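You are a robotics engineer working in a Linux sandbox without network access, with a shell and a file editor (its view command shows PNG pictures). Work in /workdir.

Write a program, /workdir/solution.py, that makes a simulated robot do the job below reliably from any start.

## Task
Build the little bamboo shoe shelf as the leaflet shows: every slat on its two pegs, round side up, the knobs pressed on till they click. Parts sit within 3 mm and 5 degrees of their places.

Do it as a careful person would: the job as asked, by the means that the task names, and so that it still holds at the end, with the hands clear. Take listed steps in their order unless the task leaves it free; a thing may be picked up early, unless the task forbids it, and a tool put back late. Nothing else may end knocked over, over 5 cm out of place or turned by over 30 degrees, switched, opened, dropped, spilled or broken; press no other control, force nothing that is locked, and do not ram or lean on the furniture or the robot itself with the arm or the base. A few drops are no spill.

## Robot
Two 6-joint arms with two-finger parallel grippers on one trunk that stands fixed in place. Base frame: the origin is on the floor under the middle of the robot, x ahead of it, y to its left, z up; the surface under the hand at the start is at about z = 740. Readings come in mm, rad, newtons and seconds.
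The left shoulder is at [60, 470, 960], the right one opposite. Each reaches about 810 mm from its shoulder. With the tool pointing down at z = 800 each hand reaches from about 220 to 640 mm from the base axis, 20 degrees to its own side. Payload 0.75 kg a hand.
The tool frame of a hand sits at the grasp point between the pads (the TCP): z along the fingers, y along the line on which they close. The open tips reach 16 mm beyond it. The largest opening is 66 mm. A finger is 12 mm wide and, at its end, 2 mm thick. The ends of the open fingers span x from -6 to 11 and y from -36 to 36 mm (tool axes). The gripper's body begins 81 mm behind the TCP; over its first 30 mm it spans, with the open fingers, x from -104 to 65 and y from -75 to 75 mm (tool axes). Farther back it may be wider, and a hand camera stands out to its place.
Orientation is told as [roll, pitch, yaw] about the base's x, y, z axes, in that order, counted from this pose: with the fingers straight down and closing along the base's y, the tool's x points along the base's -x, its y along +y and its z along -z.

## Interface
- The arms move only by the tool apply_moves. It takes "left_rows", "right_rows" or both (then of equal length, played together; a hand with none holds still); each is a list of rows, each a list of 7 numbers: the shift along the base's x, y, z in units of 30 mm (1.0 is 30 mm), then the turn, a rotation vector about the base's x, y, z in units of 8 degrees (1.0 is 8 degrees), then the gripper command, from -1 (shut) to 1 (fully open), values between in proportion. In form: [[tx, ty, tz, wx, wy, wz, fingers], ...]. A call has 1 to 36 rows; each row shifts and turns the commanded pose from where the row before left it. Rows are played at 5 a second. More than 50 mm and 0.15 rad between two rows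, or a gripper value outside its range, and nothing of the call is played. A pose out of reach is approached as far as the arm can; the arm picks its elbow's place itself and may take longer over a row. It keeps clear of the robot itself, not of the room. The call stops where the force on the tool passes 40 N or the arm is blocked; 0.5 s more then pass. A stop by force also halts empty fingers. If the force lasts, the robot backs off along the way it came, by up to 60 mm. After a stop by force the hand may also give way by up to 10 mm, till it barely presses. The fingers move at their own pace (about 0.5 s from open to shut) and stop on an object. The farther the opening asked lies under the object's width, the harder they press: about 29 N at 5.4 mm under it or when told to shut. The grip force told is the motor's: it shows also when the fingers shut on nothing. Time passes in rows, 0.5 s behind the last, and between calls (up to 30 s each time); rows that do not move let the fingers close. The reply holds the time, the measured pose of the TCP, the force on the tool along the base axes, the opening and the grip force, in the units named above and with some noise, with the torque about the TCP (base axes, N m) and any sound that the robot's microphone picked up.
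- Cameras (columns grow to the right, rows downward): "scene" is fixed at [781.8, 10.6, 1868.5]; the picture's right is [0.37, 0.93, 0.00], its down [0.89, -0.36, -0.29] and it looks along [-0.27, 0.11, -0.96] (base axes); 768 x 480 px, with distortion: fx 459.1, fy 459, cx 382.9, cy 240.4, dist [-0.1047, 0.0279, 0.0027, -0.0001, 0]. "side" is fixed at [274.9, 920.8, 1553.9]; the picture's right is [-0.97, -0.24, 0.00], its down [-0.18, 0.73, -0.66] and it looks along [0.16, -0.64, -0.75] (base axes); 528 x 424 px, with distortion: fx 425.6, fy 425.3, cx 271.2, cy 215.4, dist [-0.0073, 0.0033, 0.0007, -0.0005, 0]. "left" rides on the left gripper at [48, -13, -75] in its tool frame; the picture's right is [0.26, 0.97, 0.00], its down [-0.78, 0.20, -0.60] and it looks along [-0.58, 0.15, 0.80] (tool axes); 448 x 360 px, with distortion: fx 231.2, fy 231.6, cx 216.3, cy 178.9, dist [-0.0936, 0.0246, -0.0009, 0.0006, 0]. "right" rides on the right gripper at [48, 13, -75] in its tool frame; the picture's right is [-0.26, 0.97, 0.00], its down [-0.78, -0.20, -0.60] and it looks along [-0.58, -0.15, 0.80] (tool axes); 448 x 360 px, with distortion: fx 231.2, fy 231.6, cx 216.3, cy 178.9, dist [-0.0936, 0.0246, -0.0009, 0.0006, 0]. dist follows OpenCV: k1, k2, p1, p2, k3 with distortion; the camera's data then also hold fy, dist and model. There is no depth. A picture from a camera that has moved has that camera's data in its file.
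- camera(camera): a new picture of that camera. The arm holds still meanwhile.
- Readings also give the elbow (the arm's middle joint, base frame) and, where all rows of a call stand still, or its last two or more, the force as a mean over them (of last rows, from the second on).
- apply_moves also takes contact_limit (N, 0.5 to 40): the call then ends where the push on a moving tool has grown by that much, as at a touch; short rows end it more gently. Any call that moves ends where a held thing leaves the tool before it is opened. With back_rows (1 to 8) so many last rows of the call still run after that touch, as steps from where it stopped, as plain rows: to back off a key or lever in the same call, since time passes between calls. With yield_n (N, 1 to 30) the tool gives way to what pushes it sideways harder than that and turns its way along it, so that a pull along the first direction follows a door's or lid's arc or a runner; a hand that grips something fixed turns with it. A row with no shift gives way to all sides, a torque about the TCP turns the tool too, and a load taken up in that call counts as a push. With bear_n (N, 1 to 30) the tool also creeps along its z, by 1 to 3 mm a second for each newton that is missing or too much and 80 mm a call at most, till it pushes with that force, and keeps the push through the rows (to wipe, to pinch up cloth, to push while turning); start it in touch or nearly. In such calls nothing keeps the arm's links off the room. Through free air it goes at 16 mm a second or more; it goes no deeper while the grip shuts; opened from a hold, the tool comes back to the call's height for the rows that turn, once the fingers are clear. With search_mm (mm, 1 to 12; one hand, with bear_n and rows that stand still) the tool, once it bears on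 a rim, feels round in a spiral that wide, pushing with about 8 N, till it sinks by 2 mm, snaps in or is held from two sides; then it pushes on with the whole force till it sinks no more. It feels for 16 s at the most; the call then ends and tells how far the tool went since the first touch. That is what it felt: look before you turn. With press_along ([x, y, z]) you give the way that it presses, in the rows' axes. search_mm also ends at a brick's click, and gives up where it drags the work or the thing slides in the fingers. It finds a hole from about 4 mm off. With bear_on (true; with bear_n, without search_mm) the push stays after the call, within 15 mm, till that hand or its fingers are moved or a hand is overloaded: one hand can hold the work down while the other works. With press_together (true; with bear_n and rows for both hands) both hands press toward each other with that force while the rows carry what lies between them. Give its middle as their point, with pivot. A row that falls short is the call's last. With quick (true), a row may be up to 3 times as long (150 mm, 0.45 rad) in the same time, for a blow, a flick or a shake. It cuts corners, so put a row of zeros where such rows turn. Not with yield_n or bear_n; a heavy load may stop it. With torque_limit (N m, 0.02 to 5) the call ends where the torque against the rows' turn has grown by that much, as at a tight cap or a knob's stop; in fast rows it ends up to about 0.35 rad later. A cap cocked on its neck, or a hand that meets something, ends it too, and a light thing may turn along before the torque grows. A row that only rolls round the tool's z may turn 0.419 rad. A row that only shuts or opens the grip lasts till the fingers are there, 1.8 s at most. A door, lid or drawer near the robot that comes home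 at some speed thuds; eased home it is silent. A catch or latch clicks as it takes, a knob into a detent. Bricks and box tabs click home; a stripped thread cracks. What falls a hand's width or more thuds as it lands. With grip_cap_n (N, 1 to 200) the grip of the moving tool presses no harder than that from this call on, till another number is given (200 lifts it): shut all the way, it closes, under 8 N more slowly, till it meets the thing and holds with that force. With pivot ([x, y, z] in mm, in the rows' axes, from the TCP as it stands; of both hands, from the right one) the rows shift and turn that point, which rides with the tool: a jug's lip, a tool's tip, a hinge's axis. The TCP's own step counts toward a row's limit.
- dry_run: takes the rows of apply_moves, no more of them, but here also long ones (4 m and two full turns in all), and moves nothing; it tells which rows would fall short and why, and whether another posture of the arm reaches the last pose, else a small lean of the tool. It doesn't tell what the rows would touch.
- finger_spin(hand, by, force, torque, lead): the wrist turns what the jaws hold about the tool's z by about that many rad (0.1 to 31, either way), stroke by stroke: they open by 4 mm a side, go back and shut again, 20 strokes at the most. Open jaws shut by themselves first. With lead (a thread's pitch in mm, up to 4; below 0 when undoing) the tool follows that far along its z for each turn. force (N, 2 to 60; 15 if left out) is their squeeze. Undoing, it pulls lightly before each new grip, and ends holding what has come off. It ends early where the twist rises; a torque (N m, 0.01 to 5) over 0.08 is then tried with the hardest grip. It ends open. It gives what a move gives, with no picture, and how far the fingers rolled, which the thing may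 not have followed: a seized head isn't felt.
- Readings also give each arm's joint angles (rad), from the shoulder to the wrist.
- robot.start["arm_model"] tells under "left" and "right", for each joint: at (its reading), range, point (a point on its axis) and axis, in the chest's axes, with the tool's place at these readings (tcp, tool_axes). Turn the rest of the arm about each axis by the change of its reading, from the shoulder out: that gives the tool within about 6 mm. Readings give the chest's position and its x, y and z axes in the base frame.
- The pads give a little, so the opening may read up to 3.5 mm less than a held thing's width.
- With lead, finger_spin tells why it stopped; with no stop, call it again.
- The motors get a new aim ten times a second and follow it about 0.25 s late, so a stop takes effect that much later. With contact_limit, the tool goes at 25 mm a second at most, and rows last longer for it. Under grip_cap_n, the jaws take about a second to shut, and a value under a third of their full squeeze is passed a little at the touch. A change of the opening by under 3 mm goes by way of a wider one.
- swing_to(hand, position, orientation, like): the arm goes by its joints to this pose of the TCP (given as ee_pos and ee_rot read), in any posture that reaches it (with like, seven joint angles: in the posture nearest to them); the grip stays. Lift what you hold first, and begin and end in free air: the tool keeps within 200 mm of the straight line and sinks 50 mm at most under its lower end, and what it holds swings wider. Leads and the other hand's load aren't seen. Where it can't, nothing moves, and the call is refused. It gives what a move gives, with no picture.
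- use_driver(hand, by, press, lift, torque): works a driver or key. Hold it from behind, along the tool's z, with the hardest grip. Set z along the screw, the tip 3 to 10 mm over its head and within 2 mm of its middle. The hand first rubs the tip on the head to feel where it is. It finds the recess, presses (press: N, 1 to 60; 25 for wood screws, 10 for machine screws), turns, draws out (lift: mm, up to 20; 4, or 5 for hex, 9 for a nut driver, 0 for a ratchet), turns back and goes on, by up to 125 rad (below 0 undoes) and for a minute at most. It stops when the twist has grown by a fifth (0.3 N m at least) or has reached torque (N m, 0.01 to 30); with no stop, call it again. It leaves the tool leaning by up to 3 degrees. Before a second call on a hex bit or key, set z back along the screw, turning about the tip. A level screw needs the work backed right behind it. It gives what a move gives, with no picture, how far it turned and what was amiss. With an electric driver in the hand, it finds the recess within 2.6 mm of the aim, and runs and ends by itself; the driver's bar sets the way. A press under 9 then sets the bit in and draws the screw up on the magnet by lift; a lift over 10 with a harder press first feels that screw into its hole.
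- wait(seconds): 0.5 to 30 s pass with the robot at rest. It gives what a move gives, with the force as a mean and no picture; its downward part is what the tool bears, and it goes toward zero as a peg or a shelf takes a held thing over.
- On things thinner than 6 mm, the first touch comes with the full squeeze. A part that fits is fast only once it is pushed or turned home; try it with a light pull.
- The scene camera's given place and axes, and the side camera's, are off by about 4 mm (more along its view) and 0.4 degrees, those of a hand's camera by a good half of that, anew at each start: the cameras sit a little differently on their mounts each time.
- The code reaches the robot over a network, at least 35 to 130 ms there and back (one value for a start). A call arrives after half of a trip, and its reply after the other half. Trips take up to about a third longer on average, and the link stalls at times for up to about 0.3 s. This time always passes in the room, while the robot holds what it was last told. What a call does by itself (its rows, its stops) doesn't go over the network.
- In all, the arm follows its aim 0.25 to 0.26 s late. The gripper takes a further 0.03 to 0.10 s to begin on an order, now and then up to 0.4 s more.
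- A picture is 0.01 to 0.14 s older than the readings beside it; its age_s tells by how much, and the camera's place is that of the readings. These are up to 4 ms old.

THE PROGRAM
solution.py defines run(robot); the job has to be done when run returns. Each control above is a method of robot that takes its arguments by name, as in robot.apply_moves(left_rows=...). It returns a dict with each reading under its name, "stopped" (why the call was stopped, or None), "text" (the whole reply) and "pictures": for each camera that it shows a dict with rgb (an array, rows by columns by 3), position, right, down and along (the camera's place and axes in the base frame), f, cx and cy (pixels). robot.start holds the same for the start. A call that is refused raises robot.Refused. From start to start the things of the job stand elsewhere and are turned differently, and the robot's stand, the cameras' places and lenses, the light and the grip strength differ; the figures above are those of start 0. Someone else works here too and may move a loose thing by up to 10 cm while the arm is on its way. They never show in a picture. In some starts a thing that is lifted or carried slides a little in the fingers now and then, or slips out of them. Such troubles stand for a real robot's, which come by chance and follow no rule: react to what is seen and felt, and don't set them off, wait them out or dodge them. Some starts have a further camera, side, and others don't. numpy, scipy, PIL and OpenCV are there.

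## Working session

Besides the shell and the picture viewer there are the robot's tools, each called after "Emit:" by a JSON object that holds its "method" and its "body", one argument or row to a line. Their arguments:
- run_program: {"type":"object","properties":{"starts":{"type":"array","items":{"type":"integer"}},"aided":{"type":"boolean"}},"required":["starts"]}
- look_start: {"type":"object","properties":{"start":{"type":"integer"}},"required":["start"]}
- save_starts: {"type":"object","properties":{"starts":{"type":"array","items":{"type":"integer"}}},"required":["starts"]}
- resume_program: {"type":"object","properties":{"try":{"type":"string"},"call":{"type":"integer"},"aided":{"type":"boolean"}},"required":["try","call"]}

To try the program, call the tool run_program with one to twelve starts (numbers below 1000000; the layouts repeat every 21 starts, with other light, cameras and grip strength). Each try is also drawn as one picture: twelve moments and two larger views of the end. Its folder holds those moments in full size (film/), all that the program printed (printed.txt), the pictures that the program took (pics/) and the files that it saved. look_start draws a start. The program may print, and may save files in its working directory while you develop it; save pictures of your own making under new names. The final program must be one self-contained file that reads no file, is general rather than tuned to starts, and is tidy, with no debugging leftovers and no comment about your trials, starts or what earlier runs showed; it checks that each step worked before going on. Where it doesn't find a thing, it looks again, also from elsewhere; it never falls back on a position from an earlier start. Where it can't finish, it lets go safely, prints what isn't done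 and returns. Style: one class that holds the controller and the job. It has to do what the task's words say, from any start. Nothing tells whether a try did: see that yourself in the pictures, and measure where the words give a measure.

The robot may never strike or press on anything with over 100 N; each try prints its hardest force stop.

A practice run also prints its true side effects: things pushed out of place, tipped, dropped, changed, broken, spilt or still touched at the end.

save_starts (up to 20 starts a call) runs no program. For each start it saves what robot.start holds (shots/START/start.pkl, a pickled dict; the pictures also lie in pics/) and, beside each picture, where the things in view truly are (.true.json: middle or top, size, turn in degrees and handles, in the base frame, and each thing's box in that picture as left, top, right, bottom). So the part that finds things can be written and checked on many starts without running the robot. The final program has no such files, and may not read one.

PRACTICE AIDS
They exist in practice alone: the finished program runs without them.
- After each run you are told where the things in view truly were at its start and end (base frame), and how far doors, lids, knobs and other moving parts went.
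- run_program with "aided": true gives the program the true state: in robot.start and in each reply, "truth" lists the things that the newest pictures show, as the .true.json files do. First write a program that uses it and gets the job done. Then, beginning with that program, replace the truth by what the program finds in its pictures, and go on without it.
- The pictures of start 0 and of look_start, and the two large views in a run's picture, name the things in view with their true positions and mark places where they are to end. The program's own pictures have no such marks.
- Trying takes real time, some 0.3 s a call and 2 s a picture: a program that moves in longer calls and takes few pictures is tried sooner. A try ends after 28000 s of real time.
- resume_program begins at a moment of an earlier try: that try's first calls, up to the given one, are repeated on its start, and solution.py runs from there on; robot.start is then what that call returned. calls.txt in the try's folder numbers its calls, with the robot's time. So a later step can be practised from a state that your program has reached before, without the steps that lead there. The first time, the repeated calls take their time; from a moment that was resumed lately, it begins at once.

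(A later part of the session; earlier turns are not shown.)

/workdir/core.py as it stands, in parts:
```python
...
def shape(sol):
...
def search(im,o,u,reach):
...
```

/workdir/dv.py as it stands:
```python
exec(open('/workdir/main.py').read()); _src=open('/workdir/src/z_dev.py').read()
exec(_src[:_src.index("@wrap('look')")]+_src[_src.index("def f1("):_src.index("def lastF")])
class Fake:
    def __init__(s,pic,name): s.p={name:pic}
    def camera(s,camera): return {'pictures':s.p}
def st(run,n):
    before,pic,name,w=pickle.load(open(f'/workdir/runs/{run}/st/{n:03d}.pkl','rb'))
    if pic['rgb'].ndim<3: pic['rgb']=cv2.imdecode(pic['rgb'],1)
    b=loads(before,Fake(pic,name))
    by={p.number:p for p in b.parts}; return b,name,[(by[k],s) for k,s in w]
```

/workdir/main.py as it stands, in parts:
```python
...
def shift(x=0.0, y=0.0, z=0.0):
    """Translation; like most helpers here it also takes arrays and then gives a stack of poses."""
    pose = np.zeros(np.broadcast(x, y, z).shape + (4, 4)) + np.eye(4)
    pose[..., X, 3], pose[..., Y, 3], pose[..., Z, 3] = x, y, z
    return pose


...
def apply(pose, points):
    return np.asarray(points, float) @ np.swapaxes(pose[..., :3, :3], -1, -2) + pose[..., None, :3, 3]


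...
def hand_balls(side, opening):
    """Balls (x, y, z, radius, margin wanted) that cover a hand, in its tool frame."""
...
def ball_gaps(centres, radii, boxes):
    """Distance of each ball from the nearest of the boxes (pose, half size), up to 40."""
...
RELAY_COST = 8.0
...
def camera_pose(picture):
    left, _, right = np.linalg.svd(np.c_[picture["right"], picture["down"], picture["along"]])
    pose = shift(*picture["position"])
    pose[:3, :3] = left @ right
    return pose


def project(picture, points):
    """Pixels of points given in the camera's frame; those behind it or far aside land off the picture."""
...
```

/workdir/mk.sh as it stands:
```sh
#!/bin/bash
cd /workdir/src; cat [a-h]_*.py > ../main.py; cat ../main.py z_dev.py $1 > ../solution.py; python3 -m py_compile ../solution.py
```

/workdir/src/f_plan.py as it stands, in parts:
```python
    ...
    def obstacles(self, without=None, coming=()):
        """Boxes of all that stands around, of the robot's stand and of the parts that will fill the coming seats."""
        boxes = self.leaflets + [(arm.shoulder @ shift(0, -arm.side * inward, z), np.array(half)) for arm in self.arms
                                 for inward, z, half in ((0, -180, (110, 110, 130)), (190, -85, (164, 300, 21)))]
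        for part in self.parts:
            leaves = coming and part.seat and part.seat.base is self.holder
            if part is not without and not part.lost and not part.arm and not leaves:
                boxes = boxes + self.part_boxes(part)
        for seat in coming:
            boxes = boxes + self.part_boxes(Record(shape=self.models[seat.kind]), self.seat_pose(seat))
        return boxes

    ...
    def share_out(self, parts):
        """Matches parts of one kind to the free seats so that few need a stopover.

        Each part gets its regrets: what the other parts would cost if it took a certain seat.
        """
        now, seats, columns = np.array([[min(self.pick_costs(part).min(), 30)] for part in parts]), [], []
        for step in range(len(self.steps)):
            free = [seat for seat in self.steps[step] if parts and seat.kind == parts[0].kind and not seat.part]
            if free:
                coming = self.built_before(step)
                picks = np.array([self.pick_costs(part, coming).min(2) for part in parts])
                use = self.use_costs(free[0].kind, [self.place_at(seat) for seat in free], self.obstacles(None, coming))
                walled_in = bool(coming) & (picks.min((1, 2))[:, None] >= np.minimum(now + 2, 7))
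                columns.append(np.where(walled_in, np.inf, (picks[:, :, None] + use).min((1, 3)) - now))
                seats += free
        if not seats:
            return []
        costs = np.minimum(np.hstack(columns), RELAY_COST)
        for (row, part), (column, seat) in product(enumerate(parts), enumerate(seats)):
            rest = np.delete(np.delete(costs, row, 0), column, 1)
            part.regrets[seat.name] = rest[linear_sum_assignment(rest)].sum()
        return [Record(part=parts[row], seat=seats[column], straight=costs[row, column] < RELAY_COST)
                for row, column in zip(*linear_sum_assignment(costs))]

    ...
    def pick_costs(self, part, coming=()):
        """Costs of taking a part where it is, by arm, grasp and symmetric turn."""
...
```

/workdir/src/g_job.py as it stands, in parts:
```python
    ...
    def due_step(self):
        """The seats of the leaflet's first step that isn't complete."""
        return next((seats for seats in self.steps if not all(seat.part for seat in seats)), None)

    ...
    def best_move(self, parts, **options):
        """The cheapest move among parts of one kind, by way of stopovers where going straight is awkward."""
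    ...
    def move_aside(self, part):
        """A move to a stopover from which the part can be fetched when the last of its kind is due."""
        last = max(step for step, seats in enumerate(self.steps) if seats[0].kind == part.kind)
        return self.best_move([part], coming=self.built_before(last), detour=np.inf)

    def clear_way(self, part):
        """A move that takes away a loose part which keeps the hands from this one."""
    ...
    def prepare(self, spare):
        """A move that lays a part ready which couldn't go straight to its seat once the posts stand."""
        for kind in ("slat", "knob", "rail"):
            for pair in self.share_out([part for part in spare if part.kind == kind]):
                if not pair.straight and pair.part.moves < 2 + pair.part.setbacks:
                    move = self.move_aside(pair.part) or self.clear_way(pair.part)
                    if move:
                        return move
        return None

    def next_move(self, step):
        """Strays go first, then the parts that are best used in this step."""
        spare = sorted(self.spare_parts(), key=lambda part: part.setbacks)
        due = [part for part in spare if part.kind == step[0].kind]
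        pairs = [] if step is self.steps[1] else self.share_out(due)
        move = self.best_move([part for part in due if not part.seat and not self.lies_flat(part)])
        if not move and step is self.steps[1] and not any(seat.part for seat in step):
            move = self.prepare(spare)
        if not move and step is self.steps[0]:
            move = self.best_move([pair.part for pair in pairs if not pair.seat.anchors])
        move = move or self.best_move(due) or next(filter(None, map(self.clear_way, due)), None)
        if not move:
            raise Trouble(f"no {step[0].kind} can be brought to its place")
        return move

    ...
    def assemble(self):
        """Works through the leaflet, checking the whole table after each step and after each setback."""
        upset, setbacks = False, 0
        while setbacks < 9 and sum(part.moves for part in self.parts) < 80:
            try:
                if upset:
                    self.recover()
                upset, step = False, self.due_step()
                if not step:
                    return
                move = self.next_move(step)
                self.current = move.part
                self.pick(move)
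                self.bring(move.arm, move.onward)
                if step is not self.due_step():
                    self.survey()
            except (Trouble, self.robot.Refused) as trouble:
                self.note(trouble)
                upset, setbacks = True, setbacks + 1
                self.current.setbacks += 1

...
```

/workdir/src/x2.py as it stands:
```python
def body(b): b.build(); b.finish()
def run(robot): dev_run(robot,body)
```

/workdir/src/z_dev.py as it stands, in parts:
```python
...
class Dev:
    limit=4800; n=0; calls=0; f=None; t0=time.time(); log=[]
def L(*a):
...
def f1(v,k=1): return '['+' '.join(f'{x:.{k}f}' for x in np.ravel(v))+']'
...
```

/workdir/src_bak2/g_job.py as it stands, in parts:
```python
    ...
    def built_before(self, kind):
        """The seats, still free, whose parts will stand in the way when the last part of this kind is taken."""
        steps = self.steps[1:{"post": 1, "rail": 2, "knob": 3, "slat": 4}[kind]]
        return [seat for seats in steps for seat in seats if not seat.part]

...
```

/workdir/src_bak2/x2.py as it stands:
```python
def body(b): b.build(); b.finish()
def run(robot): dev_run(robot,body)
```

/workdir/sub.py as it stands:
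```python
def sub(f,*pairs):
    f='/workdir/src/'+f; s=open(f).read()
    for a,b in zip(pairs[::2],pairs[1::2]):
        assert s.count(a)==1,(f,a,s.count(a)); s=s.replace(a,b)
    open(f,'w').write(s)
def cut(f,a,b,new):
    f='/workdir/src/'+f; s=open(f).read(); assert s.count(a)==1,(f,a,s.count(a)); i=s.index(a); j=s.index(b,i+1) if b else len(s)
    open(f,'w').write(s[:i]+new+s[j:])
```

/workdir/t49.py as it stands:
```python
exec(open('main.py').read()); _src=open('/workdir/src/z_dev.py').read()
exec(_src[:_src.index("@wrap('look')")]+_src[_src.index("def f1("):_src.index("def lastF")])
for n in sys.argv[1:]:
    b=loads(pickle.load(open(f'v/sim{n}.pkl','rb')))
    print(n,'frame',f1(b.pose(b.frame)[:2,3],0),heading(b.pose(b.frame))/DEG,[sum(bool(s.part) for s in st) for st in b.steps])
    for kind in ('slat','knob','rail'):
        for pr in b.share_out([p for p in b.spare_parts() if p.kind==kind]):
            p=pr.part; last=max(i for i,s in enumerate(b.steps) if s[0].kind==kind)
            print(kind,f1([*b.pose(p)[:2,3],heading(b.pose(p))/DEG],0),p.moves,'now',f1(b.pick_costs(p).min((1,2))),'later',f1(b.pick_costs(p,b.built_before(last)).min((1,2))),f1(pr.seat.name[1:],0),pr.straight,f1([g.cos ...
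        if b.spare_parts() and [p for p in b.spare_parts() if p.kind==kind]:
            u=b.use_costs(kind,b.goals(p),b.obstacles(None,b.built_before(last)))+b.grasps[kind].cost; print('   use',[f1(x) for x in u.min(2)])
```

```bash
cd /workdir && export OMP_NUM_THREADS=1 && cat t47.py | head -30; cat > t50.py <<'E'
exec(open('main.py').read()); import pickle,re
out=pickle.load(open('runs/016_start13/probe.pkl','rb')); k=0
for z in (755,800,850,900,950):
    row=[]
    for yaw in (0,45,-45,90,135,180):
        for tilt in (0,30,-30):
            T,t=out[k]; k+=1; m=re.search(r'\(row (\d+): ([^;]*)',t)
            row.append(f'{yaw}/{tilt}:'+(f'{370-6*(int(m[1])-1)}{"B" if "body" in m[2] else "x"}' if m else '-'))
    print(z,' '.join(row))
E
python3 t50.py; python3 - <<'E'
import json
for n in range(21):
    th=json.load(open(f'/workdir/shots/{n}/pics/000_scene.true.json'))['things']
    print(n,[(t['name'][:10],[round(x) for x in t['centre'][:2]],round(t.get('yaw',0))) for t in th if t['name'] in('top rail',) or t['centre'][0]<300])
E
```

```text
exec(open('/workdir/dv.py').read())
import re
from scipy.optimize import least_squares
P=[];free=[]
for T,t in pickle.load(open('runs/016_start13/probe.pkl','rb')):
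    m=re.search(r"\(row (\d+): (.*?); short by (\S+) mm",t)
    if m and 'body' in m[2] and int(m[1])>1: P.append(shift(-6*(int(m[1])-1)+min(float(m[3]),6))@T)
B=hand_balls(-1,33); C=np.array([apply(T,B[:,:3]) for T in P])
def g(v): return ball_gaps(C,B[:,3],[(shift(0,0,(v[1]+v[2])/2),np.array([v[0],600,(v[2]-v[1])/2]))]).min(1).astype(float)
r=least_squares(g,[180,830,890],diff_step=1e-3,loss='soft_l1',f_scale=4); print(len(P),r.x)
for T,e in zip(P,r.fun): print(f1(T[[0,2],3],0),round(heading(T@turn(Y,np.pi))/DEG),round(e),end=' | ')
755 0/0:232B 0/30:274B 0/-30:184B 45/0:232B 45/30:268B 45/-30:214B -45/0:238B -45/30:268B -45/-30:214B 90/0:232B 90/30:250B 90/-30:250B 135/0:232B 135/30:214B 135/-30:298B 180/0:202B 180/30:370x 180/-30:328B
800 0/0:190B 0/30:220B 0/-30:190B 45/0:220B 45/30:244B 45/-30:208B -45/0:220B -45/30:250B -45/-30:214B 90/0:226B 90/30:232B 90/-30:232B 135/0:220B 135/30:208B 135/-30:244B 180/0:190B 180/30:370x 180/-30:214B
850 0/0:- 0/30:- 0/-30:- 45/0:- 45/30:- 45/-30:- -45/0:- -45/30:- -45/-30:- 90/0:- 90/30:- 90/-30:- 135/0:- 135/30:- 135/-30:- 180/0:- 180/30:370x 180/-30:-
900 0/0:- 0/30:- 0/-30:- 45/0:- 45/30:- 45/-30:- -45/0:- -45/30:- -45/-30:- 90/0:- 90/30:- 90/-30:- 135/0:- 135/30:- 135/-30:- 180/0:- 180/30:370x 180/-30:-
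950 0/0:- 0/30:- 0/-30:- 45/0:- 45/30:- 45/-30:370x -45/0:- -45/30:- -45/-30:- 90/0:- 90/30:- 90/-30:- 135/0:- 135/30:- 135/-30:- 180/0:- 180/30:370x 180/-30:-
0 [('top rail', [300, 139], -88), ('top rail', [594, 300], 91)]
1 [('top rail', [315, 131], -85), ('top rail', [647, 121], -85)]
2 [('top rail', [274, 33], -87), ('top rail', [558, 45], -93)]
3 [('top rail', [281, 29], -95), ('top rail', [583, 35], -90)]
4 [('top rail', [341, 127], -91), ('top rail', [640, 136], -90)]
5 [('top rail', [278, 82], -88), ('top rail', [591, 78], -82)]
6 [('bamboo sla', [249, 31], 5), ('top rail', [309, 100], -93), ('top rail', [586, 81], -94)]
7 [('bamboo sla', [243, 461], -1), ('top rail', [289, 134], -82), ('top rail', [590, 130], -92)]
8 [('top rail', [275, 77], -95), ('top rail', [583, 85], -90)]
9 [('top rail', [283, 172], -90), ('top rail', [595, 219], -87)]
10 [('top rail', [288, 47], 91), ('top rail', [624, 138], -91)]
11 [('top rail', [286, 121], -89), ('top rail', [568, 63], -90)]
12 [('top rail', [347, 135], -90), ('top rail', [613, 130], -91)]
13 [('top rail', [342, 150], -90), ('top rail', [658, 133], -88)]
14 [('top rail', [297, 79], -92), ('top rail', [595, 67], -86)]
15 [('top rail', [347, -65], -90), ('top rail', [640, -140], -91)]
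16 [('top rail', [284, 142], -85), ('top rail', [618, 126], -89)]
17 [('top rail', [267, 78], -88), ('top rail', [598, 105], -87)]
18 [('top rail', [288, 134], -88), ('top rail', [583, 135], -90)]
19 [('top rail', [295, 45], -82), ('top rail', [584, 27], -89)]
20 [('top rail', [277, -6], -85), ('top rail', [570, -23], -89)]
```

View /workdir/shots/2/pics/000_scene.png

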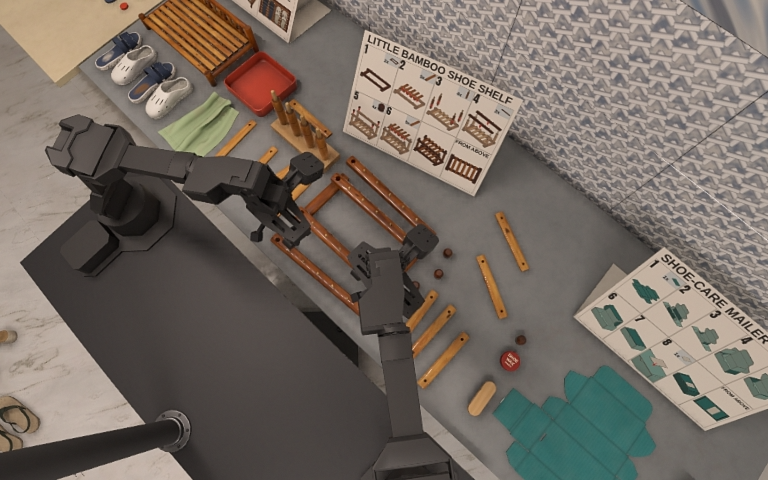

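```bash
cd /workdir && python3 - <<'E'
import pickle,numpy as np
for n in range(21):
    s=pickle.load(open(f'shots/{n}/start.pkl','rb')); print(n,s['chest position'],np.round(s['arm_model']['left']['point'][1]),end=' | ')
E
echo; grep -l "body" runs/01[2-5]*/dev.txt; grep -h "body" runs/01[2-5]*/dev.txt | cut -c1-220 | head; grep "PICK.*rail" runs/01[2-5]*/dev.txt | cut -c1-160
```

```text
0 [-0.1, -0.1, 960.1] [ 60. 470.   0.] | 1 [-0.1, -0.0, 959.9] [ 60. 470.   0.] | 2 [-0.1, -0.0, 960.0] [ 60. 470.   0.] | 3 [0.1, 0.1, 960.0] [ 60. 470.   0.] | 4 [0.0, 0.1, 960.1] [ 60. 470.   0.] | 5 [0.2, 0.0, 959.8] [ 60. 470.   0.] | 6 [-0.2, -0.1, 960.1] [ 60. 470.   0.] | 7 [-0.1, 0.2, 959.9] [ 60. 470.   0.] | 8 [-0.3, 0.1, 960.1] [ 60. 470.   0.] | 9 [0.1, 0.0, 960.2] [ 60. 470.   0.] | 10 [0.1, -0.1, 959.9] [ 60. 470.   0.] | 11 [-0.1, 0.0, 960.0] [ 60. 470.   0.] | 12 [-0.0, 0.0, 960.2] [ 60. 470.   0.] | 13 [-0.0, -0.1, 959.9] [ 60. 470.   0.] | 14 [-0.0, -0.1, 960.0] [ 60. 470.   0.] | 15 [0.0, -0.1, 960.0] [ 60. 470.   0.] | 16 [-0.1, 0.1, 960.0] [ 60. 470.   0.] | 17 [0.0, -0.1, 959.9] [ 60. 470.   0.] | 18 [0.1, -0.0, 959.9] [ 60. 470.   0.] | 19 [0.1, 0.0, 959.9] [ 60. 470.   0.] | 20 [-0.0, 0.1, 959.9] [ 60. 470.   0.] | 
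runs/012_start3/dev.txt
runs/013_start3/dev.txt
runs/013_start8/dev.txt
runs/014_start3/dev.txt
runs/015_start11/dev.txt
runs/015_start14/dev.txt
runs/015_start16/dev.txt
runs/015_start19/dev.txt
    try: body(b)
  File "solution.py", line 1420, in body
    def body(b): b.build()
    try: body(b)
  File "solution.py", line 1423, in body
    def body(b): b.build()
    try: body(b)
  File "solution.py", line 1423, in body
    def body(b): b.build()
    try: body(b)
runs/015_start11/dev.txt:PICK c268 rail29 at [574 66 740] left cost 9.8 tcp [0 43 17] tilt -36 skew 0 lean 0 t1359
runs/015_start11/dev.txt:PICK c429 rail29 at [433 97 785] left cost 0.7 tcp [0 22 20] tilt -12 skew 0 lean 0 t2028
runs/015_start11/dev.txt:PICK c455 rail30 at [292 123 740] left cost 0.0 tcp [0 4 20] tilt 0 skew 0 lean 0 t2133
runs/015_start13/dev.txt:PICK c341 rail30 at [339 147 740] left cost 1.6 tcp [0 25 19] tilt -24 skew 0 lean 0 t1538
runs/015_start13/dev.txt:PICK c356 rail30 at [350 140 740] left cost 3.0 tcp [0 10 19] tilt -24 skew 0 lean 0 t1601
runs/015_start14/dev.txt:PICK c141 rail30 at [589 69 740] left cost 8.7 tcp [0 43 17] tilt -36 skew 0 lean 0 t619
runs/015_start14/dev.txt:PICK c337 rail29 at [291 81 740] left cost 0.9 tcp [0 10 19] tilt -24 skew 0 lean 0 t1581
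runs/015_start14/dev.txt:PICK c368 rail30 at [373 430 740] left cost 0.0 tcp [0 4 20] tilt 0 skew 0 lean 0 t1717
runs/015_start15/dev.txt:PICK c298 rail30 at [347 -62 740] right cost 4.1 tcp [0 7 21] tilt 40 skew 0 lean 0 t1258
runs/015_start15/dev.txt:PICK c308 rail30 at [347 -62 740] right cost 7.0 tcp [0 7 21] tilt 40 skew 0 lean 0 t1320
runs/015_start15/dev.txt:PICK c342 rail30 at [351 -55 740] right cost 11.0 tcp [0 15 21] tilt 12 skew 0 lean 0 t1540
runs/015_start15/dev.txt:PICK c370 rail29 at [640 -138 740] right cost 8.8 tcp [0 63 17] tilt -36 skew 0 lean 12 t1676
runs/015_start16/dev.txt:PICK c279 rail29 at [618 121 740] left cost 7.7 tcp [-0 -3 22] tilt 24 skew 0 lean 12 t1109
runs/015_start16/dev.txt:PICK c304 rail30 at [284 136 740] left cost 0.0 tcp [0 4 20] tilt 0 skew 0 lean 0 t1204
runs/015_start17/dev.txt:PICK c157 rail30 at [597 102 740] left cost 9.8 tcp [-0 -36 22] tilt 33 skew 0 lean 0 t619
runs/015_start17/dev.txt:PICK c327 rail30 at [436 83 785] left cost 1.0 tcp [0 25 19] tilt -24 skew 0 lean 0 t1394
runs/015_start17/dev.txt:PICK c351 rail29 at [266 76 740] left cost 0.0 tcp [0 4 20] tilt 0 skew 0 lean 0 t1489
runs/015_start18/dev.txt:PICK c183 rail29 at [583 133 740] left cost 7.2 tcp [0 40 19] tilt -24 skew 0 lean 0 t877
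runs/015_start18/dev.txt:PICK c416 rail30 at [288 133 740] left cost 0.4 tcp [0 22 20] tilt -12 skew 0 lean 0 t1907
runs/015_start18/dev.txt:PICK c445 rail29 at [348 473 740] left cost 0.0 tcp [0 4 20] tilt 0 skew 0 lean 0 t2015
runs/015_start19/dev.txt:PICK c149 rail29 at [585 22 740] left cost 15.2 tcp [-0 -56 22] tilt 33 skew 0 lean 6 t629
runs/015_start20/dev.txt:PICK c182 rail30 at [574 -31 740] right cost 11.4 tcp [-0 -68 21] tilt 40 skew 0 lean 0 t767
runs/015_start20/dev.txt:PICK c300 rail29 at [281 -12 740] right cost 1.5 tcp [0 40 19] tilt -24 skew 0 lean 0 t1237
runs/015_start20/dev.txt:PICK c323 rail30 at [528 -454 740] right cost 0.2 tcp [0 19 20] tilt 0 skew 0 lean 0 t1329
runs/015_start3/dev.txt:PICK c294 rail29 at [283 35 740] left cost 3.0 tcp [-0 -23 21] tilt 40 skew 0 lean 0 t1138
runs/015_start3/dev.txt:PICK c334 rail29 at [280 -6 740] left cost 7.1 tcp [0 58 17] tilt -36 skew 0 lean 0 t1396
runs/015_start3/dev.txt:PICK c341 rail29 at [300 -60 740] left cost 9.1 tcp [0 55 19] tilt -24 skew 0 lean 0 t1441
runs/015_start3/dev.txt:PICK c361 rail29 at [302 -74 740] left cost 8.4 tcp [0 58 17] tilt -36 skew 0 lean 0 t1555
runs/015_start3/dev.txt:PICK c378 rail29 at [273 -50 740] left cost 10.6 tcp [-0 -36 22] tilt 33 skew 0 lean 0 t1629
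runs/015_start3/dev.txt:PICK c443 rail29 at [271 -47 740] right cost 7.1 tcp [0 88 17] tilt -36 skew 0 lean 0 t2048
runs/015_start8/dev.txt:PICK c153 rail30 at [575 98 740] left cost 9.5 tcp [-0 -36 22] tilt 33 skew 0 lean 0 t643
runs/015_start8/dev.txt:PICK c398 rail29 at [268 87 740] left cost 0.9 tcp [0 10 19] tilt -24 skew 0 lean 0 t1912
runs/015_start8/dev.txt:PICK c431 rail30 at [345 76 880] left cost 5.0 tcp [0 4 20] tilt 0 skew 0 lean 0 t2081
```

```bash
cd /workdir && export OMP_NUM_THREADS=1 && grep -A22 "PICK c351" runs/015_start17/dev.txt | cut -c1-200; echo; grep -A16 "PICK c398" runs/015_start8/dev.txt | cut -c1-200; python3 t47.py; grep -h '!!' runs/015*/dev.txt | grep -v heard | cut -c1-200 | head -20
```

```text
PICK c351 rail29 at [266 76 740] left cost 0.0 tcp [0 4 20] tilt 0 skew 0 lean 0 t1489
   travel left c351-352 q[-1.10 0.51 1.70 0.04 0.93 -2.69] left [1.5 -2.5 -7.2][-0.4 1.0 1.0]
  look#121 c353 left agree 0.86 n7 rail29:0.97/0.84/230 slat34:0.38/0.10/68 0.7s
   sight moved [-0.0 -0.0 -0.0][-0.0 -0.0 0.0]
    to c354 [2.0 -2.3 -33.2][-0.4 1.1 0.9] left [-0.3 -0.7 -0.0][-0.1 -0.1 0.1] F[-3 5 4]
  look#122 c355 left agree 0.86 n7 rail29:0.92/0.69/260 slat34:0.00/0.00/10 0.6s
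   sight moved [-0.0 -0.0 -0.0][-0.0 -0.0 0.0]
    to c356 [-0.3 -0.5 -30.3][-0.1 -0.1 0.0] left [0.6 -2.0 1.2][0.0 -0.1 -0.1] F[1 -3 4]
    to c357 [0.6 -2.0 1.2][0.0 -0.1 -0.1] left [1.0 -0.9 -0.1][-0.2 0.0 -0.0] F[-4 10 3]
   opening 0 c358 -> 27.3 33.1
    to c359 [0.0 0.0 59.8][0.0 0.0 0.0] left [-0.6 2.6 0.3][-0.0 0.1 0.5] F[-0 1 -8]
  look#123 c360 left agree 0.69 n6 rail29:0.86/0.45/261 slat34:0.22/0.14/45 2.7s
   load moved [0.6 -0.0 -0.3][1.5 0.1 0.2] open 27.3
PUT c360 rail29 frame[-68 0 143] cost 0.0
   travel left c360-361 q[-0.90 0.50 1.17 0.02 1.49 -2.48] left [-4.2 2.3 4.1][-0.0 -0.4 -0.2]
  look#124 c362 left agree 0.91 n9 frame23:1.00/1.00/44 rail29:0.80/0.47/259 1.1s
   load moved [0.3 -0.0 -0.3][0.1 0.0 -0.0] open 27.3
    to c363 [-3.9 3.0 -10.4][-0.1 -0.2 -0.1] left [0.9 2.3 -1.9][0.3 -0.1 0.1] F[12 -14 1]
  look#125 c364 left agree 0.94 n9 frame23:0.98/0.98/64 rail29:0.76/0.40/241 1.1s
   load moved [0.2 -0.0 -0.1][0.0 0.0 -0.0] open 27.3
    ease c364-366 [1.0 2.3 -10.1]>[0.2 -3.0 0.7][0.0 -0.4 1.1][-0.3 0.0 0.2]
  look#126 c367 left agree 0.94 n8 frame23:0.97/0.97/65 rail29:0.82/0.42/244 1.2s
   load moved [0.1 -0.0 -0.1][0.0 -0.0 0.0] open 27.3

PICK c398 rail29 at [268 87 740] left cost 0.9 tcp [0 10 19] tilt -24 skew 0 lean 0 t1912
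   travel left c398-400 q[-1.21 0.88 1.09 0.24 1.52 0.41] left [5.7 -8.2 12.7][-1.1 -1.0 0.5]
  look#136 c401 left agree 0.87 n7 rail29:0.90/0.54/327 1.3s
   sight moved [0.0 0.0 0.0][0.0 -0.0 -0.0]
    to c402 [6.4 1.3 -9.4][-1.0 -1.2 0.6] left [-0.9 1.4 -1.5][0.3 -0.0 -0.5] F[2 -4 4]
  look#137 c403 left agree 0.85 n6 rail29:0.86/0.61/307 2.4s
   sight moved [0.0 0.0 0.0][0.0 0.0 -0.0]
    ease c403-404 [-0.9 3.2 -5.2]>[-0.7 -0.3 1.0][-0.1 0.1 -0.1]
    to c405 [0.1 10.2 -22.8][-0.1 0.1 -0.1] left [-1.0 -1.0 -1.6][-0.1 -0.1 -0.1] F[1 -4 4]
    to c406 [-1.0 -1.0 -1.6][-0.1 -0.1 -0.1] left [2.3 -0.4 1.1][0.0 0.0 0.2] F[1 -4 3]
    to c407 [2.3 -0.4 1.1][0.0 0.0 0.2] left [0.2 0.3 -0.8][-0.2 -0.1 0.4] F[-5 15 4]
   opening 0 c408 -> 27.3 30.2
    to c409 [0.0 0.0 59.8][0.0 0.0 0.0] left [-2.1 0.6 1.1][-0.1 -0.1 -0.1] F[0 -0 -8]
  look#138 c410 left agree 0.85 n8 rail29:0.88/0.50/266 slat36:0.55/0.55/31 3.2s
   load moved [0.8 -0.3 -0.8][0.0 0.6 -0.3] open 27.3
PUT c410 rail29 frame[68 0 143] cost 0.0
   travel left c410-412 q[-0.65 0.65 0.97 -0.27 1.25 -2.18] left [-0.9 6.5 6.0][-3.0 -2.8 -0.6]
34 [217.98 893.62 860.21]
[236 755] 0 -7 | [277 755] 0 -20 | [189 755] 0 2 | [238 755] 45 -6 | [272 755] 45 -19 | [220 755] 45 12 | [243 755] -45 -3 | [274 755] -45 -19 | [220 755] -45 12 | [238 755] 90 -6 | [253 755] 90 -1 | [253 755] 90 -1 | [238 755] 135 -6 | [218 755] 135 -5 | [302 755] 135 0 | [206 755] 180 -12 | [334 755] 180 9 | [196 800] 0 2 | [226 800] 0 1 | [195 800] 0 7 | [226 800] 45 2 | [250 800] 45 1 | [214 800] 45 1 | [226 800] -45 2 | [254 800] -45 1 | [218 800] -45 1 | [231 800] 90 2 | [237 800] 90 1 | [236 800] 90 1 | [226 800] 135 11 | [214 800] 135 1 | [248 800] 135 1 | [196 800] 180 11 | [220 800] 180 1 |   !! 552 {'right hand out of reach, approached as far as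 the arm can': "row 1 (row 1: the arm would meet the robot's body; short by 4.0 mm and 0.017 rad)"}
  !! 562 {'stopped': "stopped in row 16 (right hand): the force on the tool changed by as much as was asked; the commanded pose now lies on the row's line, as far along as the tool got", 'stopped in r
  !! 60 {'stopped': 'stopped in row 14 (left hand): the held thing left the tool; the commanded pose is now the measured one', 'stopped in row 14 (left hand)': 'the held thing left the tool; the comma
  !! 358 {'stopped': "stopped in row 21 (left hand): the force on the tool changed by as much as was asked; the commanded pose now lies on the row's line, as far along as the tool got", 'stopped in ro
  !! 122 {'stopped': 'stopped in row 7 (left hand): the force on the tool passed its limit at 40 N (the readings are from after the stop); the commanded pose is now the measured one', 'stops so far': 
  !! 123 {'stops so far': '1, the hardest at 40 N'}
  !! 124 {'stops so far': '1, the hardest at 40 N'}
  !! 125 {'stops so far': '1, the hardest at 40 N'}
  !! 127 {'stops so far': '1, the hardest at 40 N'}
  !! 129 {'stops so far': '1, the hardest at 40 N'}
  !! 131 {'stops so far': '1, the hardest at 40 N'}
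  !! 132 {'stops so far': '1, the hardest at 40 N'}
  !! 133 {'stops so far': '1, the hardest at 40 N'}
  !! 134 {'stops so far': '1, the hardest at 40 N'}
  !! 135 {'stops so far': '1, the hardest at 40 N'}
  !! 137 {'stops so far': '1, the hardest at 40 N'}
  !! 139 {'stops so far': '1, the hardest at 40 N'}
  !! 141 {'stops so far': '1, the hardest at 40 N'}
  !! 142 {'stops so far': '1, the hardest at 40 N'}
  !! 144 {'stops so far': '1, the hardest at 40 N'}
```

```bash
cd /workdir && export OMP_NUM_THREADS=1 && cat > t50.py <<'E'
exec(open('main.py').read()); import pickle,re
ims=[]
for n in (2,17):
  s=pickle.load(open(f'shots/{n}/start.pkl','rb'))
  for cam in ('scene','side'):
    if cam not in s['pictures']: continue
    p=s['pictures'][cam]; im=cv2.resize(np.clip(255*(p['rgb'][:,:,::-1]/255.)**0.6,0,255).astype(np.uint8),None,fx=1,fy=1); C=camera_pose(p)
    for x,z,c in ((160,893,(0,0,255)),(224,893,(0,255,0))):
        u=project(p,apply(inv(C),[(x,y,z) for y in range(-500,501,25)]))
        for q in u: cv2.circle(im,tuple(int(round(v)) for v in q),1,c,-1)
    ims.append(cv2.copyMakeBorder(im,0,480-im.shape[0],0,768-im.shape[1],0))
print(len(ims)); cv2.imwrite('v/a.png',np.vstack([np.hstack(ims[:2]),np.hstack((ims[2:]*2)[:2])]))
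E
python3 t50.py
```

```text
4
```

View /workdir/v/a.png

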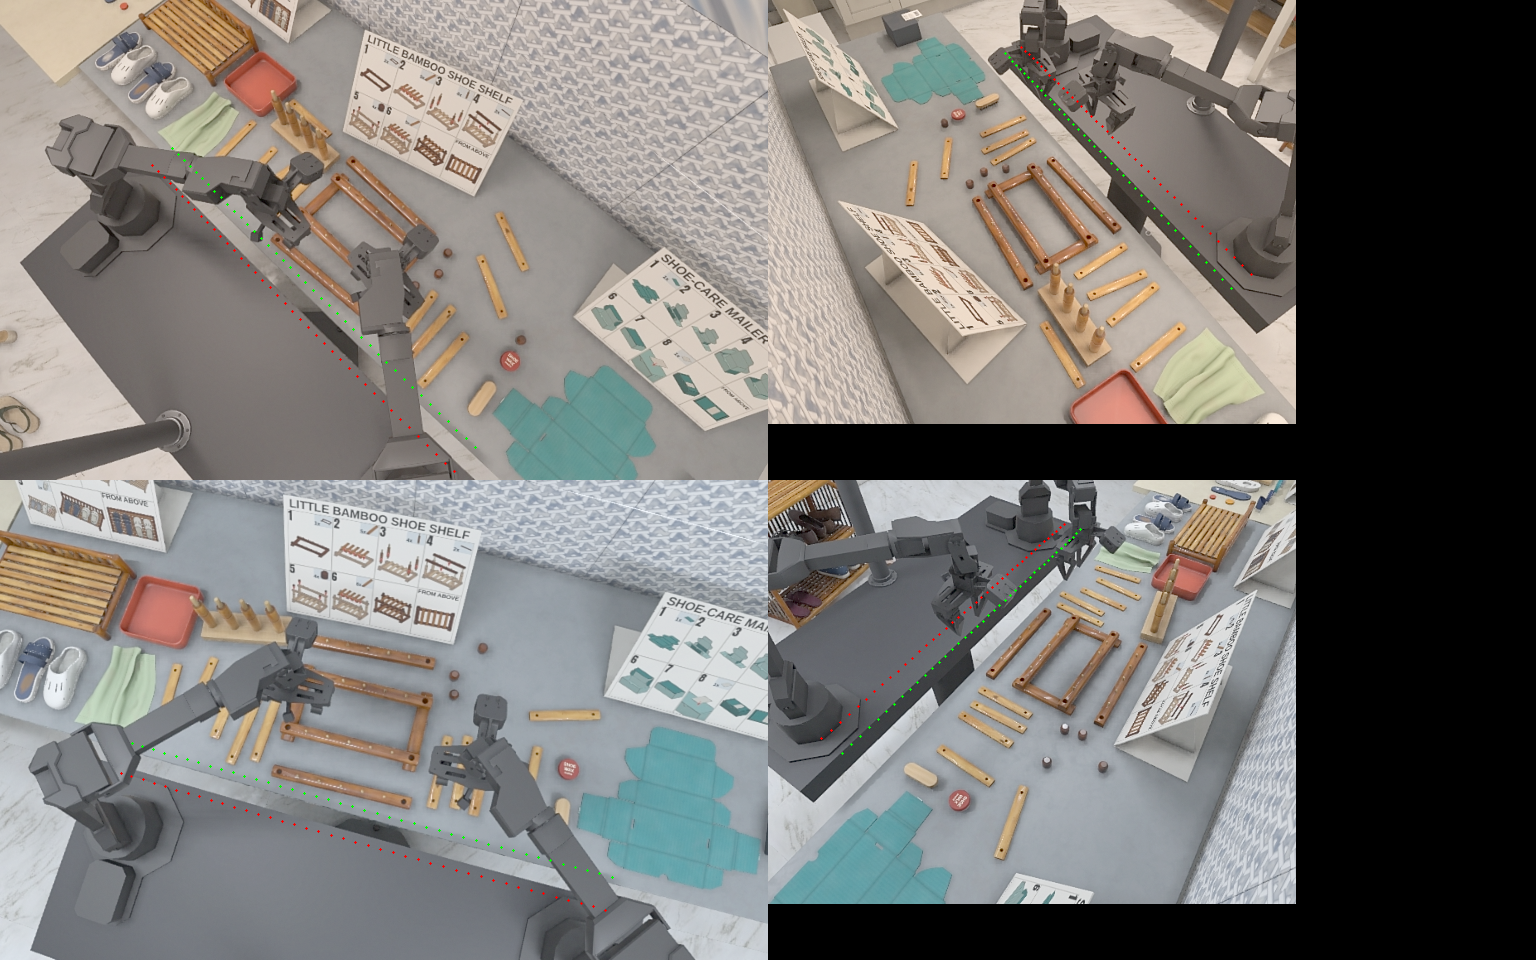

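```bash
cd /workdir && export OMP_NUM_THREADS=1 && cat > t47.py <<'E'
exec(open('/workdir/dv.py').read())
import re
from scipy.optimize import least_squares
P=[];F=[]
for T,t in pickle.load(open('runs/016_start13/probe.pkl','rb')):
    m=re.search(r"\(row (\d+): (.*?); short by (\S+) mm",t)
    if m and 'body' in m[2] and int(m[1])>1: P.append(shift(-6*(int(m[1])-1)+min(float(m[3]),6))@T)
    elif not m and T[2,3]<860: F+= [shift(-x)@T for x in (150,180,210)]
B=hand_balls(-1,33); C=np.array([apply(T,B[:,:3]) for T in P]); CF=np.array([apply(T,B[:,:3]) for T in F])
for name,sel in (('all',B[:,2]<99),('nofing',B[:,2]<-50)):
  def g(v,C=C): return ball_gaps(C[:,sel],B[sel,3],[(shift(0,0,v[1]-v[2]/2),np.array([v[0],600,v[2]/2]))]).min(1).astype(float)-v[3]
  res=[]
  for x,top,m in product((150,180),(820,850,880),(0,20)):
    r=least_squares(lambda v:np.r_[g(v),np.minimum(g(v,CF),0)],[x,top,40,m],diff_step=1e-3,x_scale=10,loss='soft_l1',f_scale=4,bounds=([100,700,10,-10],[260,950,100,39])); res.append((r.cost,r.x,r.fun))
  res.sort(key=lambda r:r[0]); print(name,[(round(c),f1(x,0)) for c,x,_ in res[:3]]); print(f1(res[0][2][:len(P)],0),res[0][2][len(P):].min())
E
python3 t47.py
```

```text
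all [(16, '[131 779 38 39]'), (16, '[130 779 40 39]'), (161, '[208 824 10 -10]')]
[1 1 1 1 1 1 1 1 1 1 1 1 1 1 1 1 1 1 1 1 1 1 1 1 1 1 1 1 1 1 1 1 1 0] 0.0
nofing [(16, '[122 779 50 39]'), (17, '[130 775 69 39]'), (17, '[128 777 59 39]')]
[1 1 1 1 1 1 1 1 1 1 1 1 1 1 1 1 1 1 1 1 1 1 1 1 1 1 1 1 1 1 1 1 1 -0] 0.0
```

```bash
cd /workdir && export OMP_NUM_THREADS=1 && sed -i 's/\[260,950,100,39\]/[260,950,100,21]/; s/(150,180),(820,850,880),(0,20)/(160,190,215),(800,820,850,880),(-5,0,15)/' t47.py && python3 t47.py
```

```text
all [(139, '[246 789 10 -7]'), (160, '[208 824 10 -10]'), (160, '[208 824 10 -10]')]
[-2 -2 -2 -2 -2 -2 -2 -2 -2 -2 -2 -7 -2 -2 -8 -2 -8 2 2 4 2 2 4 2 2 4 2 2 4 2 2 4 2 4] 0.0
nofing [(656, '[199 865 10 -10]'), (666, '[200 867 10 -10]'), (666, '[200 867 10 -10]')]
[-5 -20 -8 -3 -6 -2 -1 -4 5 -1 5 5 -23 1 23 -23 30 -3 -6 6 -3 -6 -0 -3 -2 4 -1 -2 -2 -3 2 -15 -3 -15] 0.0
```

```bash
cd /workdir && export OMP_NUM_THREADS=1 && sed -i 's/hand_balls(-1,33)/hand_balls(-1,66)/; s/\[100,700,10,-10\],\[260,950,100,21\]/[100,700,80,-1],[260,950,200,1]/; s/\[x,top,40,m\]/[x,top,100,0]/; s/,(-5,0,15))/,(0,))/' t47.py && python3 t47.py
```

```text
all [(194, '[180 818 120 1]'), (194, '[180 818 82 1]'), (194, '[180 818 127 1]')]
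[-2 -11 -8 -1 -7 2 4 -6 2 -2 -5 -5 1 0 4 -2 1 -1 5 -2 2 5 -3 2 11 1 2 2 1 4 0 -1 2 -1] 0.0
nofing [(742, '[179 838 80 -1]'), (742, '[179 838 93 -1]'), (742, '[179 838 161 -1]')]
[-15 -8 -4 -8 -8 5 -4 -6 5 -11 -5 -5 -9 3 8 -9 4 7 -13 24 7 -13 11 7 0 13 8 0 -0 7 11 -19 7 -19] 0.0
```

```bash
cd /workdir && export OMP_NUM_THREADS=1 && cat > e.py <<'E'
from sub import *
sub('f_plan.py','(190, -85, (164, 300, 21))','(190, -195, (130, 300, 60))',
'''        costs = np.minimum(np.hstack(columns), RELAY_COST)
''','''        extra = np.hstack(columns)
        costs = np.interp(extra, [0, RELAY_COST, 3 * RELAY_COST], [0, RELAY_COST, 1.5 * RELAY_COST])
''',
'''            part.regrets[seat.name] = rest[linear_sum_assignment(rest)].sum()
        return [Record(part=parts[row], seat=seats[column], straight=costs[row, column] < RELAY_COST)
''','''            own = costs[row, column] * any(seat is other for other in self.due_step())
            part.regrets[seat.name] = 2 * (own + rest[linear_sum_assignment(rest)].sum())
        return [Record(part=parts[row], seat=seats[column], extra=extra[row, column], now=now[row, 0])
''',
'''what the other parts would cost if it took a certain seat.''','''the cost of the best match in which it takes a certain seat.''',
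'''                columns.append(np.where(walled_in, np.inf, (picks[:, :, None] + use).min((1, 3)) - now))
''','''                columns.append(np.maximum((picks[:, :, None] + use).min((1, 3)) - now, RELAY_COST * walled_in))
''')
sub('g_job.py','''                if not pair.straight and pair.part.moves < 2 + pair.part.setbacks:
                    move = self.move_aside(pair.part) or self.clear_way(pair.part)
                    if move:
                        return move
''','''                if pair.extra >= RELAY_COST and pair.part.moves < 2 + pair.part.setbacks:
                    move = self.move_aside(pair.part) or self.clear_way(pair.part)
                    if move and (not move.part.moves or move.cost < pair.now + pair.extra + 3):
                        return move
''')
E
python3 e.py && ./mk.sh x2.py && (timeout 570 python3 t30.py 0 2 4 8 10 > v/o1 2>&1 & timeout 570 python3 t30.py 3 5 6 7 9 > v/o2 2>&1; wait; cat v/o1 v/o2 | head -90)
```

```text
0 frame [425 131] lost []
   5 s[461 -290]R c7 t40 e2.4>f[0 -50] e0.7
   6 k[447 -230]R c6 t0 e1.6>T[300 -125 0] e1.8
   7 k[576 33]L c8 t44 e0.9>T[420 340 0] e2.3
   22 s[659 -222]R c8 t33 sk32 e1.0>f[0 -100] e0.9
   moves 22 time 50 MB 160
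2 frame [416 31] lost []
   6 k[495 -457]R c12 t12 e1.9>T[304 40 0] e1.1
   7 k[304 40]L c5 t0 e1.4>T[254 235 0] e2.3
   8 r[549 45]L c10 t33 e0.9>T[416 31 0] e1.6
   moves 23 time 56 MB 166
4 frame [488 130] lost []
   5 s[421 -274]R c8 t0 e1.9>T[292 40 -90] e1.2
   7 s[439 -133]R c8 t0 e1.5>T[292 40 -90] e1.2
   8 k[650 -375]R c7 t-12 e1.0>T[292 -140 0] e2.0
   9 k[633 -324]R c7 t-12 e1.1>T[352 -140 0] e1.8
   10 r[638 135]L c16 t24 ln12 e0.9>T[488 130 -3] e1.5
   moves 25 time 78 MB 166
8 frame [421 87] lost []
   5 s[319 -243]R c5 t40 e1.4>f[0 0] e0.8
   6 k[570 -252]R c6 t0 e1.1>T[296 -95 0] e1.7
   7 k[504 -228]R c8 t0 e1.3>T[246 -110 0] e1.9
   13 r[572 101]L c12 t-36 ln12 e0.8>f[-68 0] e2.0
   moves 22 time 72 MB 166
10 frame [450 145] lost []
   4 s[521 -69]L c9 t40 sk-20 e0.8>f[0 0] e1.9
   5 s[463 -112]L c9 t40 sk-32 e0.9>f[0 50] e2.1
   6 s[392 -288]R c9 t0 e2.1>T[435 -65 0] e1.2
   7 k[599 -204]R c7 t-12 e1.0>T[295 -155 0] e2.1
   8 r[632 143]L c13 t24 ln12 e0.8>T[295 400 0] e2.5
   9 k[682 90]L c12 t52 e0.8>T[355 400 0] e2.1
   moves 24 time 83 MB 167
3 frame [458 31] lost []
   6 k[526 -188]R c5 t0 e1.1>T[330 10 0] e1.1
   7 r[583 41]L c18 t33 ln6 e0.8>T[458 31 -0] e1.4
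   moves 22 time 48 MB 159
5 frame [451 91] lost []
   6 k[376 -226]R c7 t-12 e1.7>T[341 55 0] e1.0
   7 k[511 -214]R c8 t0 e1.3>T[341 10 0] e1.0
   8 r[602 89]L c11 t33 e0.9>T[451 91 -1] e1.7
   moves 23 time 57 MB 169
6 frame [451 87] lost []
   5 s[667 -325]R c8 t33 sk32 e0.9>f[0 -50] e0.9
   6 k[479 -156]R c5 t0 e1.2>T[248 -95 0] e1.8
   7 k[514 -247]R c6 t0 e1.3>T[308 -110 0] e1.7
   8 r[591 86]L c14 t24 ln12 e0.9>T[451 87 -1] e1.5
   moves 23 time 69 MB 169
7 frame [456 135] lost []
   6 s[369 -262]R c6 t0 e2.1>T[323 -65 -15] e1.5
   7 k[523 -349]R c5 t0 e1.5>T[253 10 0] e1.3
   TROUBLE no rail can be brought to its place r[289 137]L c2 t-12 e1.6
   moves 12 time 58 MB 176
9 frame [425 188] lost []
   4 s[717 490]L c9 t33 sk-44 e1.0>f[0 0] e2.1
   6 s[338 -191]R c6 t0 e2.0>T[348 -20 0] e1.3
   7 k[508 -195]R c5 t0 e1.2>T[248 -65 0] e1.7
   8 k[543 -262]R c9 t0 e1.2>T[288 -200 0] e2.1
   22 s[321 -134]L c8 t33 sk-32 e0.9>f[0 50] e2.0
   23 s[367 -252]R c5 t0 e2.1>T[278 -50 -75] e1.4
   moves 24 time 92 MB 176
```

```bash
cd /workdir && export OMP_NUM_THREADS=1 && sed -i 's/pr.straight/round(pr.extra,1)/' t49.py && python3 t49.py 7 7t | grep -A3 -e ^rail -e frame | grep -v -e ^slat -e ^knob; (timeout 530 python3 t30.py 11 13 15 17 19 1 > v/o1 2>&1 & timeout 530 python3 t30.py 12 14 16 18 20 > v/o2 2>&1; wait; cat v/o1 v/o2 | head -90)
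```

```text
7 frame [456 135] -0.7937516081991668 [5, 0, 0, 0, 0]
--
rail [591 131 -3] 0 now [3.3 inf] later [5.1 inf] [68 0 146] 1.8 [0.0 7.5]
rail [289 137 8] 0 now [0.0 1.1] later [0.0 1.1] [-68 0 146] 0.0 [0.0 6.0]
   use ['[0.8 0.0]', '[inf 3.0]']
7t frame [456 135] -0.7937516081991668 [5, 4, 1, 0, 0]
--
rail [591 131 -3] 0 now [inf inf] later [inf inf] [-68 0 146] inf [0.0]
   use ['[0.0]', '[3.0]']
Traceback (most recent call last):
  File "/workdir/t30.py", line 39, in <module>
    else: st,rep=pickle.load(open(f'runs/015_start{n}/scene.pkl','rb'))
                             ~~~~^^^^^^^^^^^^^^^^^^^^^^^^^^^^^^^^^^^^^
FileNotFoundError: [Errno 2] No such file or directory: 'runs/015_start11/scene.pkl'
Traceback (most recent call last):
  File "/workdir/t30.py", line 39, in <module>
    else: st,rep=pickle.load(open(f'runs/015_start{n}/scene.pkl','rb'))
                             ~~~~^^^^^^^^^^^^^^^^^^^^^^^^^^^^^^^^^^^^^
FileNotFoundError: [Errno 2] No such file or directory: 'runs/015_start12/scene.pkl'
```

```bash
cd /workdir && ls runs/015_start11 runs/015_start11/st runs/007_start0 | head -70 | tr '\n' ' '; ls runs/*/scene.pkl | tr '\n' ' '; du -sh runs; df -h . | tail -1
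```

```text
runs/007_start0: calls.pkl calls.txt dev.txt film.png ov printed.txt scene.pkl solution.py state.pkl  runs/015_start11: b0025.pkl b0049.pkl b0074.pkl b0098.pkl b0119.pkl b0242.pkl b0268.pkl b0287.pkl b0315.pkl b0343.pkl b0368.pkl b0402.pkl b0429.pkl b0455.pkl b0482.pkl b0525.pkl b0567.pkl calls.pkl calls.txt dev.txt end.pkl film.png printed.txt solution.py st  runs/015_start11/st: 001.pkl 007.pkl 010.pkl 011.pkl 012.pkl 013.pkl 014.pkl 015.pkl 016.pkl 017.pkl 018.pkl 019.pkl 020.pkl 021.pkl 022.pkl 023.pkl 024.pkl 025.pkl 026.pkl 027.pkl 028.pkl 029.pkl 030.pkl 031.pkl 032.pkl 033.pkl 034.pkl 035.pkl 036.pkl 037.pkl 038.pkl runs/007_start0/scene.pkl runs/007_start1/scene.pkl runs/007_start10/scene.pkl runs/007_start2/scene.pkl runs/007_start3/scene.pkl runs/007_start4/scene.pkl runs/007_start5/scene.pkl runs/007_start6/scene.pkl runs/007_start7/scene.pkl runs/007_start8/scene.pkl runs/007_start9/scene.pkl runs/008_start3/scene.pkl runs/012_start3/scene.pkl runs/013_start3/scene.pkl runs/013_start8/scene.pkl runs/014_start3/scene.pkl 3.0G	runs
/dev/vda        252G  4.5G   77G   6% /
```

```bash
cd /workdir && export OMP_NUM_THREADS=1 && cat > e.py <<'E'
from sub import *
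s=open('t30.py').read()
s=s.replace("    else: st,rep=pickle.load(open(f'runs/015_start{n}/scene.pkl','rb'))\n","""    else:
        st=pickle.load(open(f'shots/{n}/start.pkl','rb')); pic=pickle.load(open(f'runs/015_start{n}/st/001.pkl','rb'))[1]; pic['rgb']=cv2.imdecode(pic['rgb'],1); rep={'pictures':{'scene':pic}}
""")
open('t30.py','w').write(s)
sub('g_job.py','''        if not move and step is self.steps[0]:
            move = self.best_move([pair.part for pair in pairs if not pair.seat.anchors])
''','''        if not move and step is self.steps[0]:
            move = self.best_move([pair.part for pair in pairs if not pair.seat.anchors])
        if not move and step is self.steps[2]:
            move = self.best_move([max(due, key=lambda part: self.pick_costs(part, self.built_before(3)).min())] if due else [])
''')
E
python3 e.py; ./mk.sh x2.py; (timeout 570 python3 t30.py 7 11 13 15 17 19 1 > v/o1 2>&1 & timeout 570 python3 t30.py 12 14 16 18 20 > v/o2 2>&1; wait; cat v/o1 v/o2 | head -90)
```

```text
7 frame [456 135] lost []
   6 s[369 -262]R c6 t0 e2.1>T[323 -65 -15] e1.5
   7 k[523 -349]R c5 t0 e1.5>T[253 10 0] e1.3
   moves 22 time 79 MB 160
11 frame [430 99] lost []
   6 k[549 -291]R c5 t0 e1.2>T[271 -80 0] e1.7
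   7 k[526 -138]R c7 t-12 e1.1>T[321 -110 0] e1.9
   moves 22 time 79 MB 171
13 frame [496 132] lost []
   5 s[414 -230]R c6 t0 e1.9>T[345 -125 -60] e1.6
   7 s[402 -284]R c6 t0 e2.0>T[345 -125 -60] e1.6
   8 k[657 -190]R c7 t32 e1.0>T[375 -65 0] e1.7
   9 r[655 130]L c18 t33 ln12 e0.8>T[295 325 0] e2.5
   moves 24 time 88 MB 172
15 frame [477 -56] lost []
   5 s[436 194]L c4 t40 e2.0>f[0 0] e0.8
   6 r[640 -136]R c16 t24 ln-12 e0.9>T[618 -455 -15] e1.2
   7 p[650 183]L c8 t-46 e1.3>f[-68 145] e1.7
   moves 22 time 59 MB 172
17 frame [433 83] lost []
   5 s[368 -231]R c6 t40 e1.1>f[0 0] e0.8
   6 k[544 -122]R c9 t-12 e1.0>T[320 -95 0] e1.8
   7 k[590 -112]R c9 t24 e1.0>T[310 85 0] e1.2
   8 k[310 85]L c5 t0 e1.6>T[310 280 0] e2.2
   moves 23 time 90 MB 172
19 frame [451 36] lost []
   6 k[631 -96]R c9 t32 e0.8>T[246 -20 0] e1.8
   7 r[584 20]L c17 t33 ln6 e0.8>T[451 36 -2] e1.5
   moves 22 time 73 MB 179
1 frame [481 136] lost []
   5 s[551 -185]R c12 t24 e1.1>T[362 160 -90] e0.7
   7 k[403 -307]R c6 t0 e2.0>T[302 -125 0] e1.8
   8 k[579 -347]R c7 t0 e1.2>T[372 -110 0] e1.5
   9 r[648 126]L c15 t33 ln12 e0.9>T[502 460 30] e2.0
12 frame [490 141] lost []
   6 s[398 -293]R c5 t0 e2.1>T[303 10 -90] e1.3
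   7 k[684 -88]R c14 t56 e0.9>T[363 -65 0] e1.4
   8 r[626 138]L c14 t24 ln12 e0.9>T[483 475 35] e2.0
   TROUBLE no knob can be brought to its place k[697 -168]R c4 t-42 e0.9
   moves 17 time 110 MB 162
14 frame [435 87] lost []
   6 k[538 -216]R c7 t0 e1.1>T[254 10 0] e1.3
   7 k[494 -156]R c8 t0 e1.1>T[294 -185 0] e2.0
   8 r[590 70]L c11 t-36 e0.8>T[435 87 0] e1.7
   moves 23 time 90 MB 175
16 frame [442 125] lost []
   5 s[605 -135]R c7 t40 e1.3>f[0 -50] e0.7
   6 s[370 -155]L c24 t33 sk-44 e0.8>T[566 130 -90] e1.1
   7 s[566 130]L c7 t12 e0.9>T[336 340 0] e2.0
   8 k[547 -306]R c6 t0 e1.3>T[256 -35 0] e1.5
   9 k[523 -208]R c6 t0 e1.2>T[266 -140 0] e1.9
   10 r[618 120]L c13 t33 e0.7>T[442 125 -3] e1.8
   moves 25 time 104 MB 175
18 frame [438 133] lost []
   5 s[472 -299]R c7 t40 e2.3>f[0 -50] e0.7
   6 r[581 133]L c8 t-24 e0.9>T[438 133 -0] e1.7
   7 k[620 68]L c8 t38 e0.9>T[440 340 0] e2.2
   moves 22 time 86 MB 177
20 frame [435 -27] lost []
   6 r[575 -32]R c13 t40 e0.9>T[660 -500 -50] e1.5
   17 k[474 -331]R c5 t52 e2.1>f[68 145] e0.8
   moves 22 time 54 MB 177
```

```bash
cd /workdir && sed -i 's/limit=4800/limit=6000/' src/z_dev.py && sed -i 's/while setbacks < 9 and/while setbacks < 10 and/' src/g_job.py && ./mk.sh x2.py
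```

```text
(no output)
```

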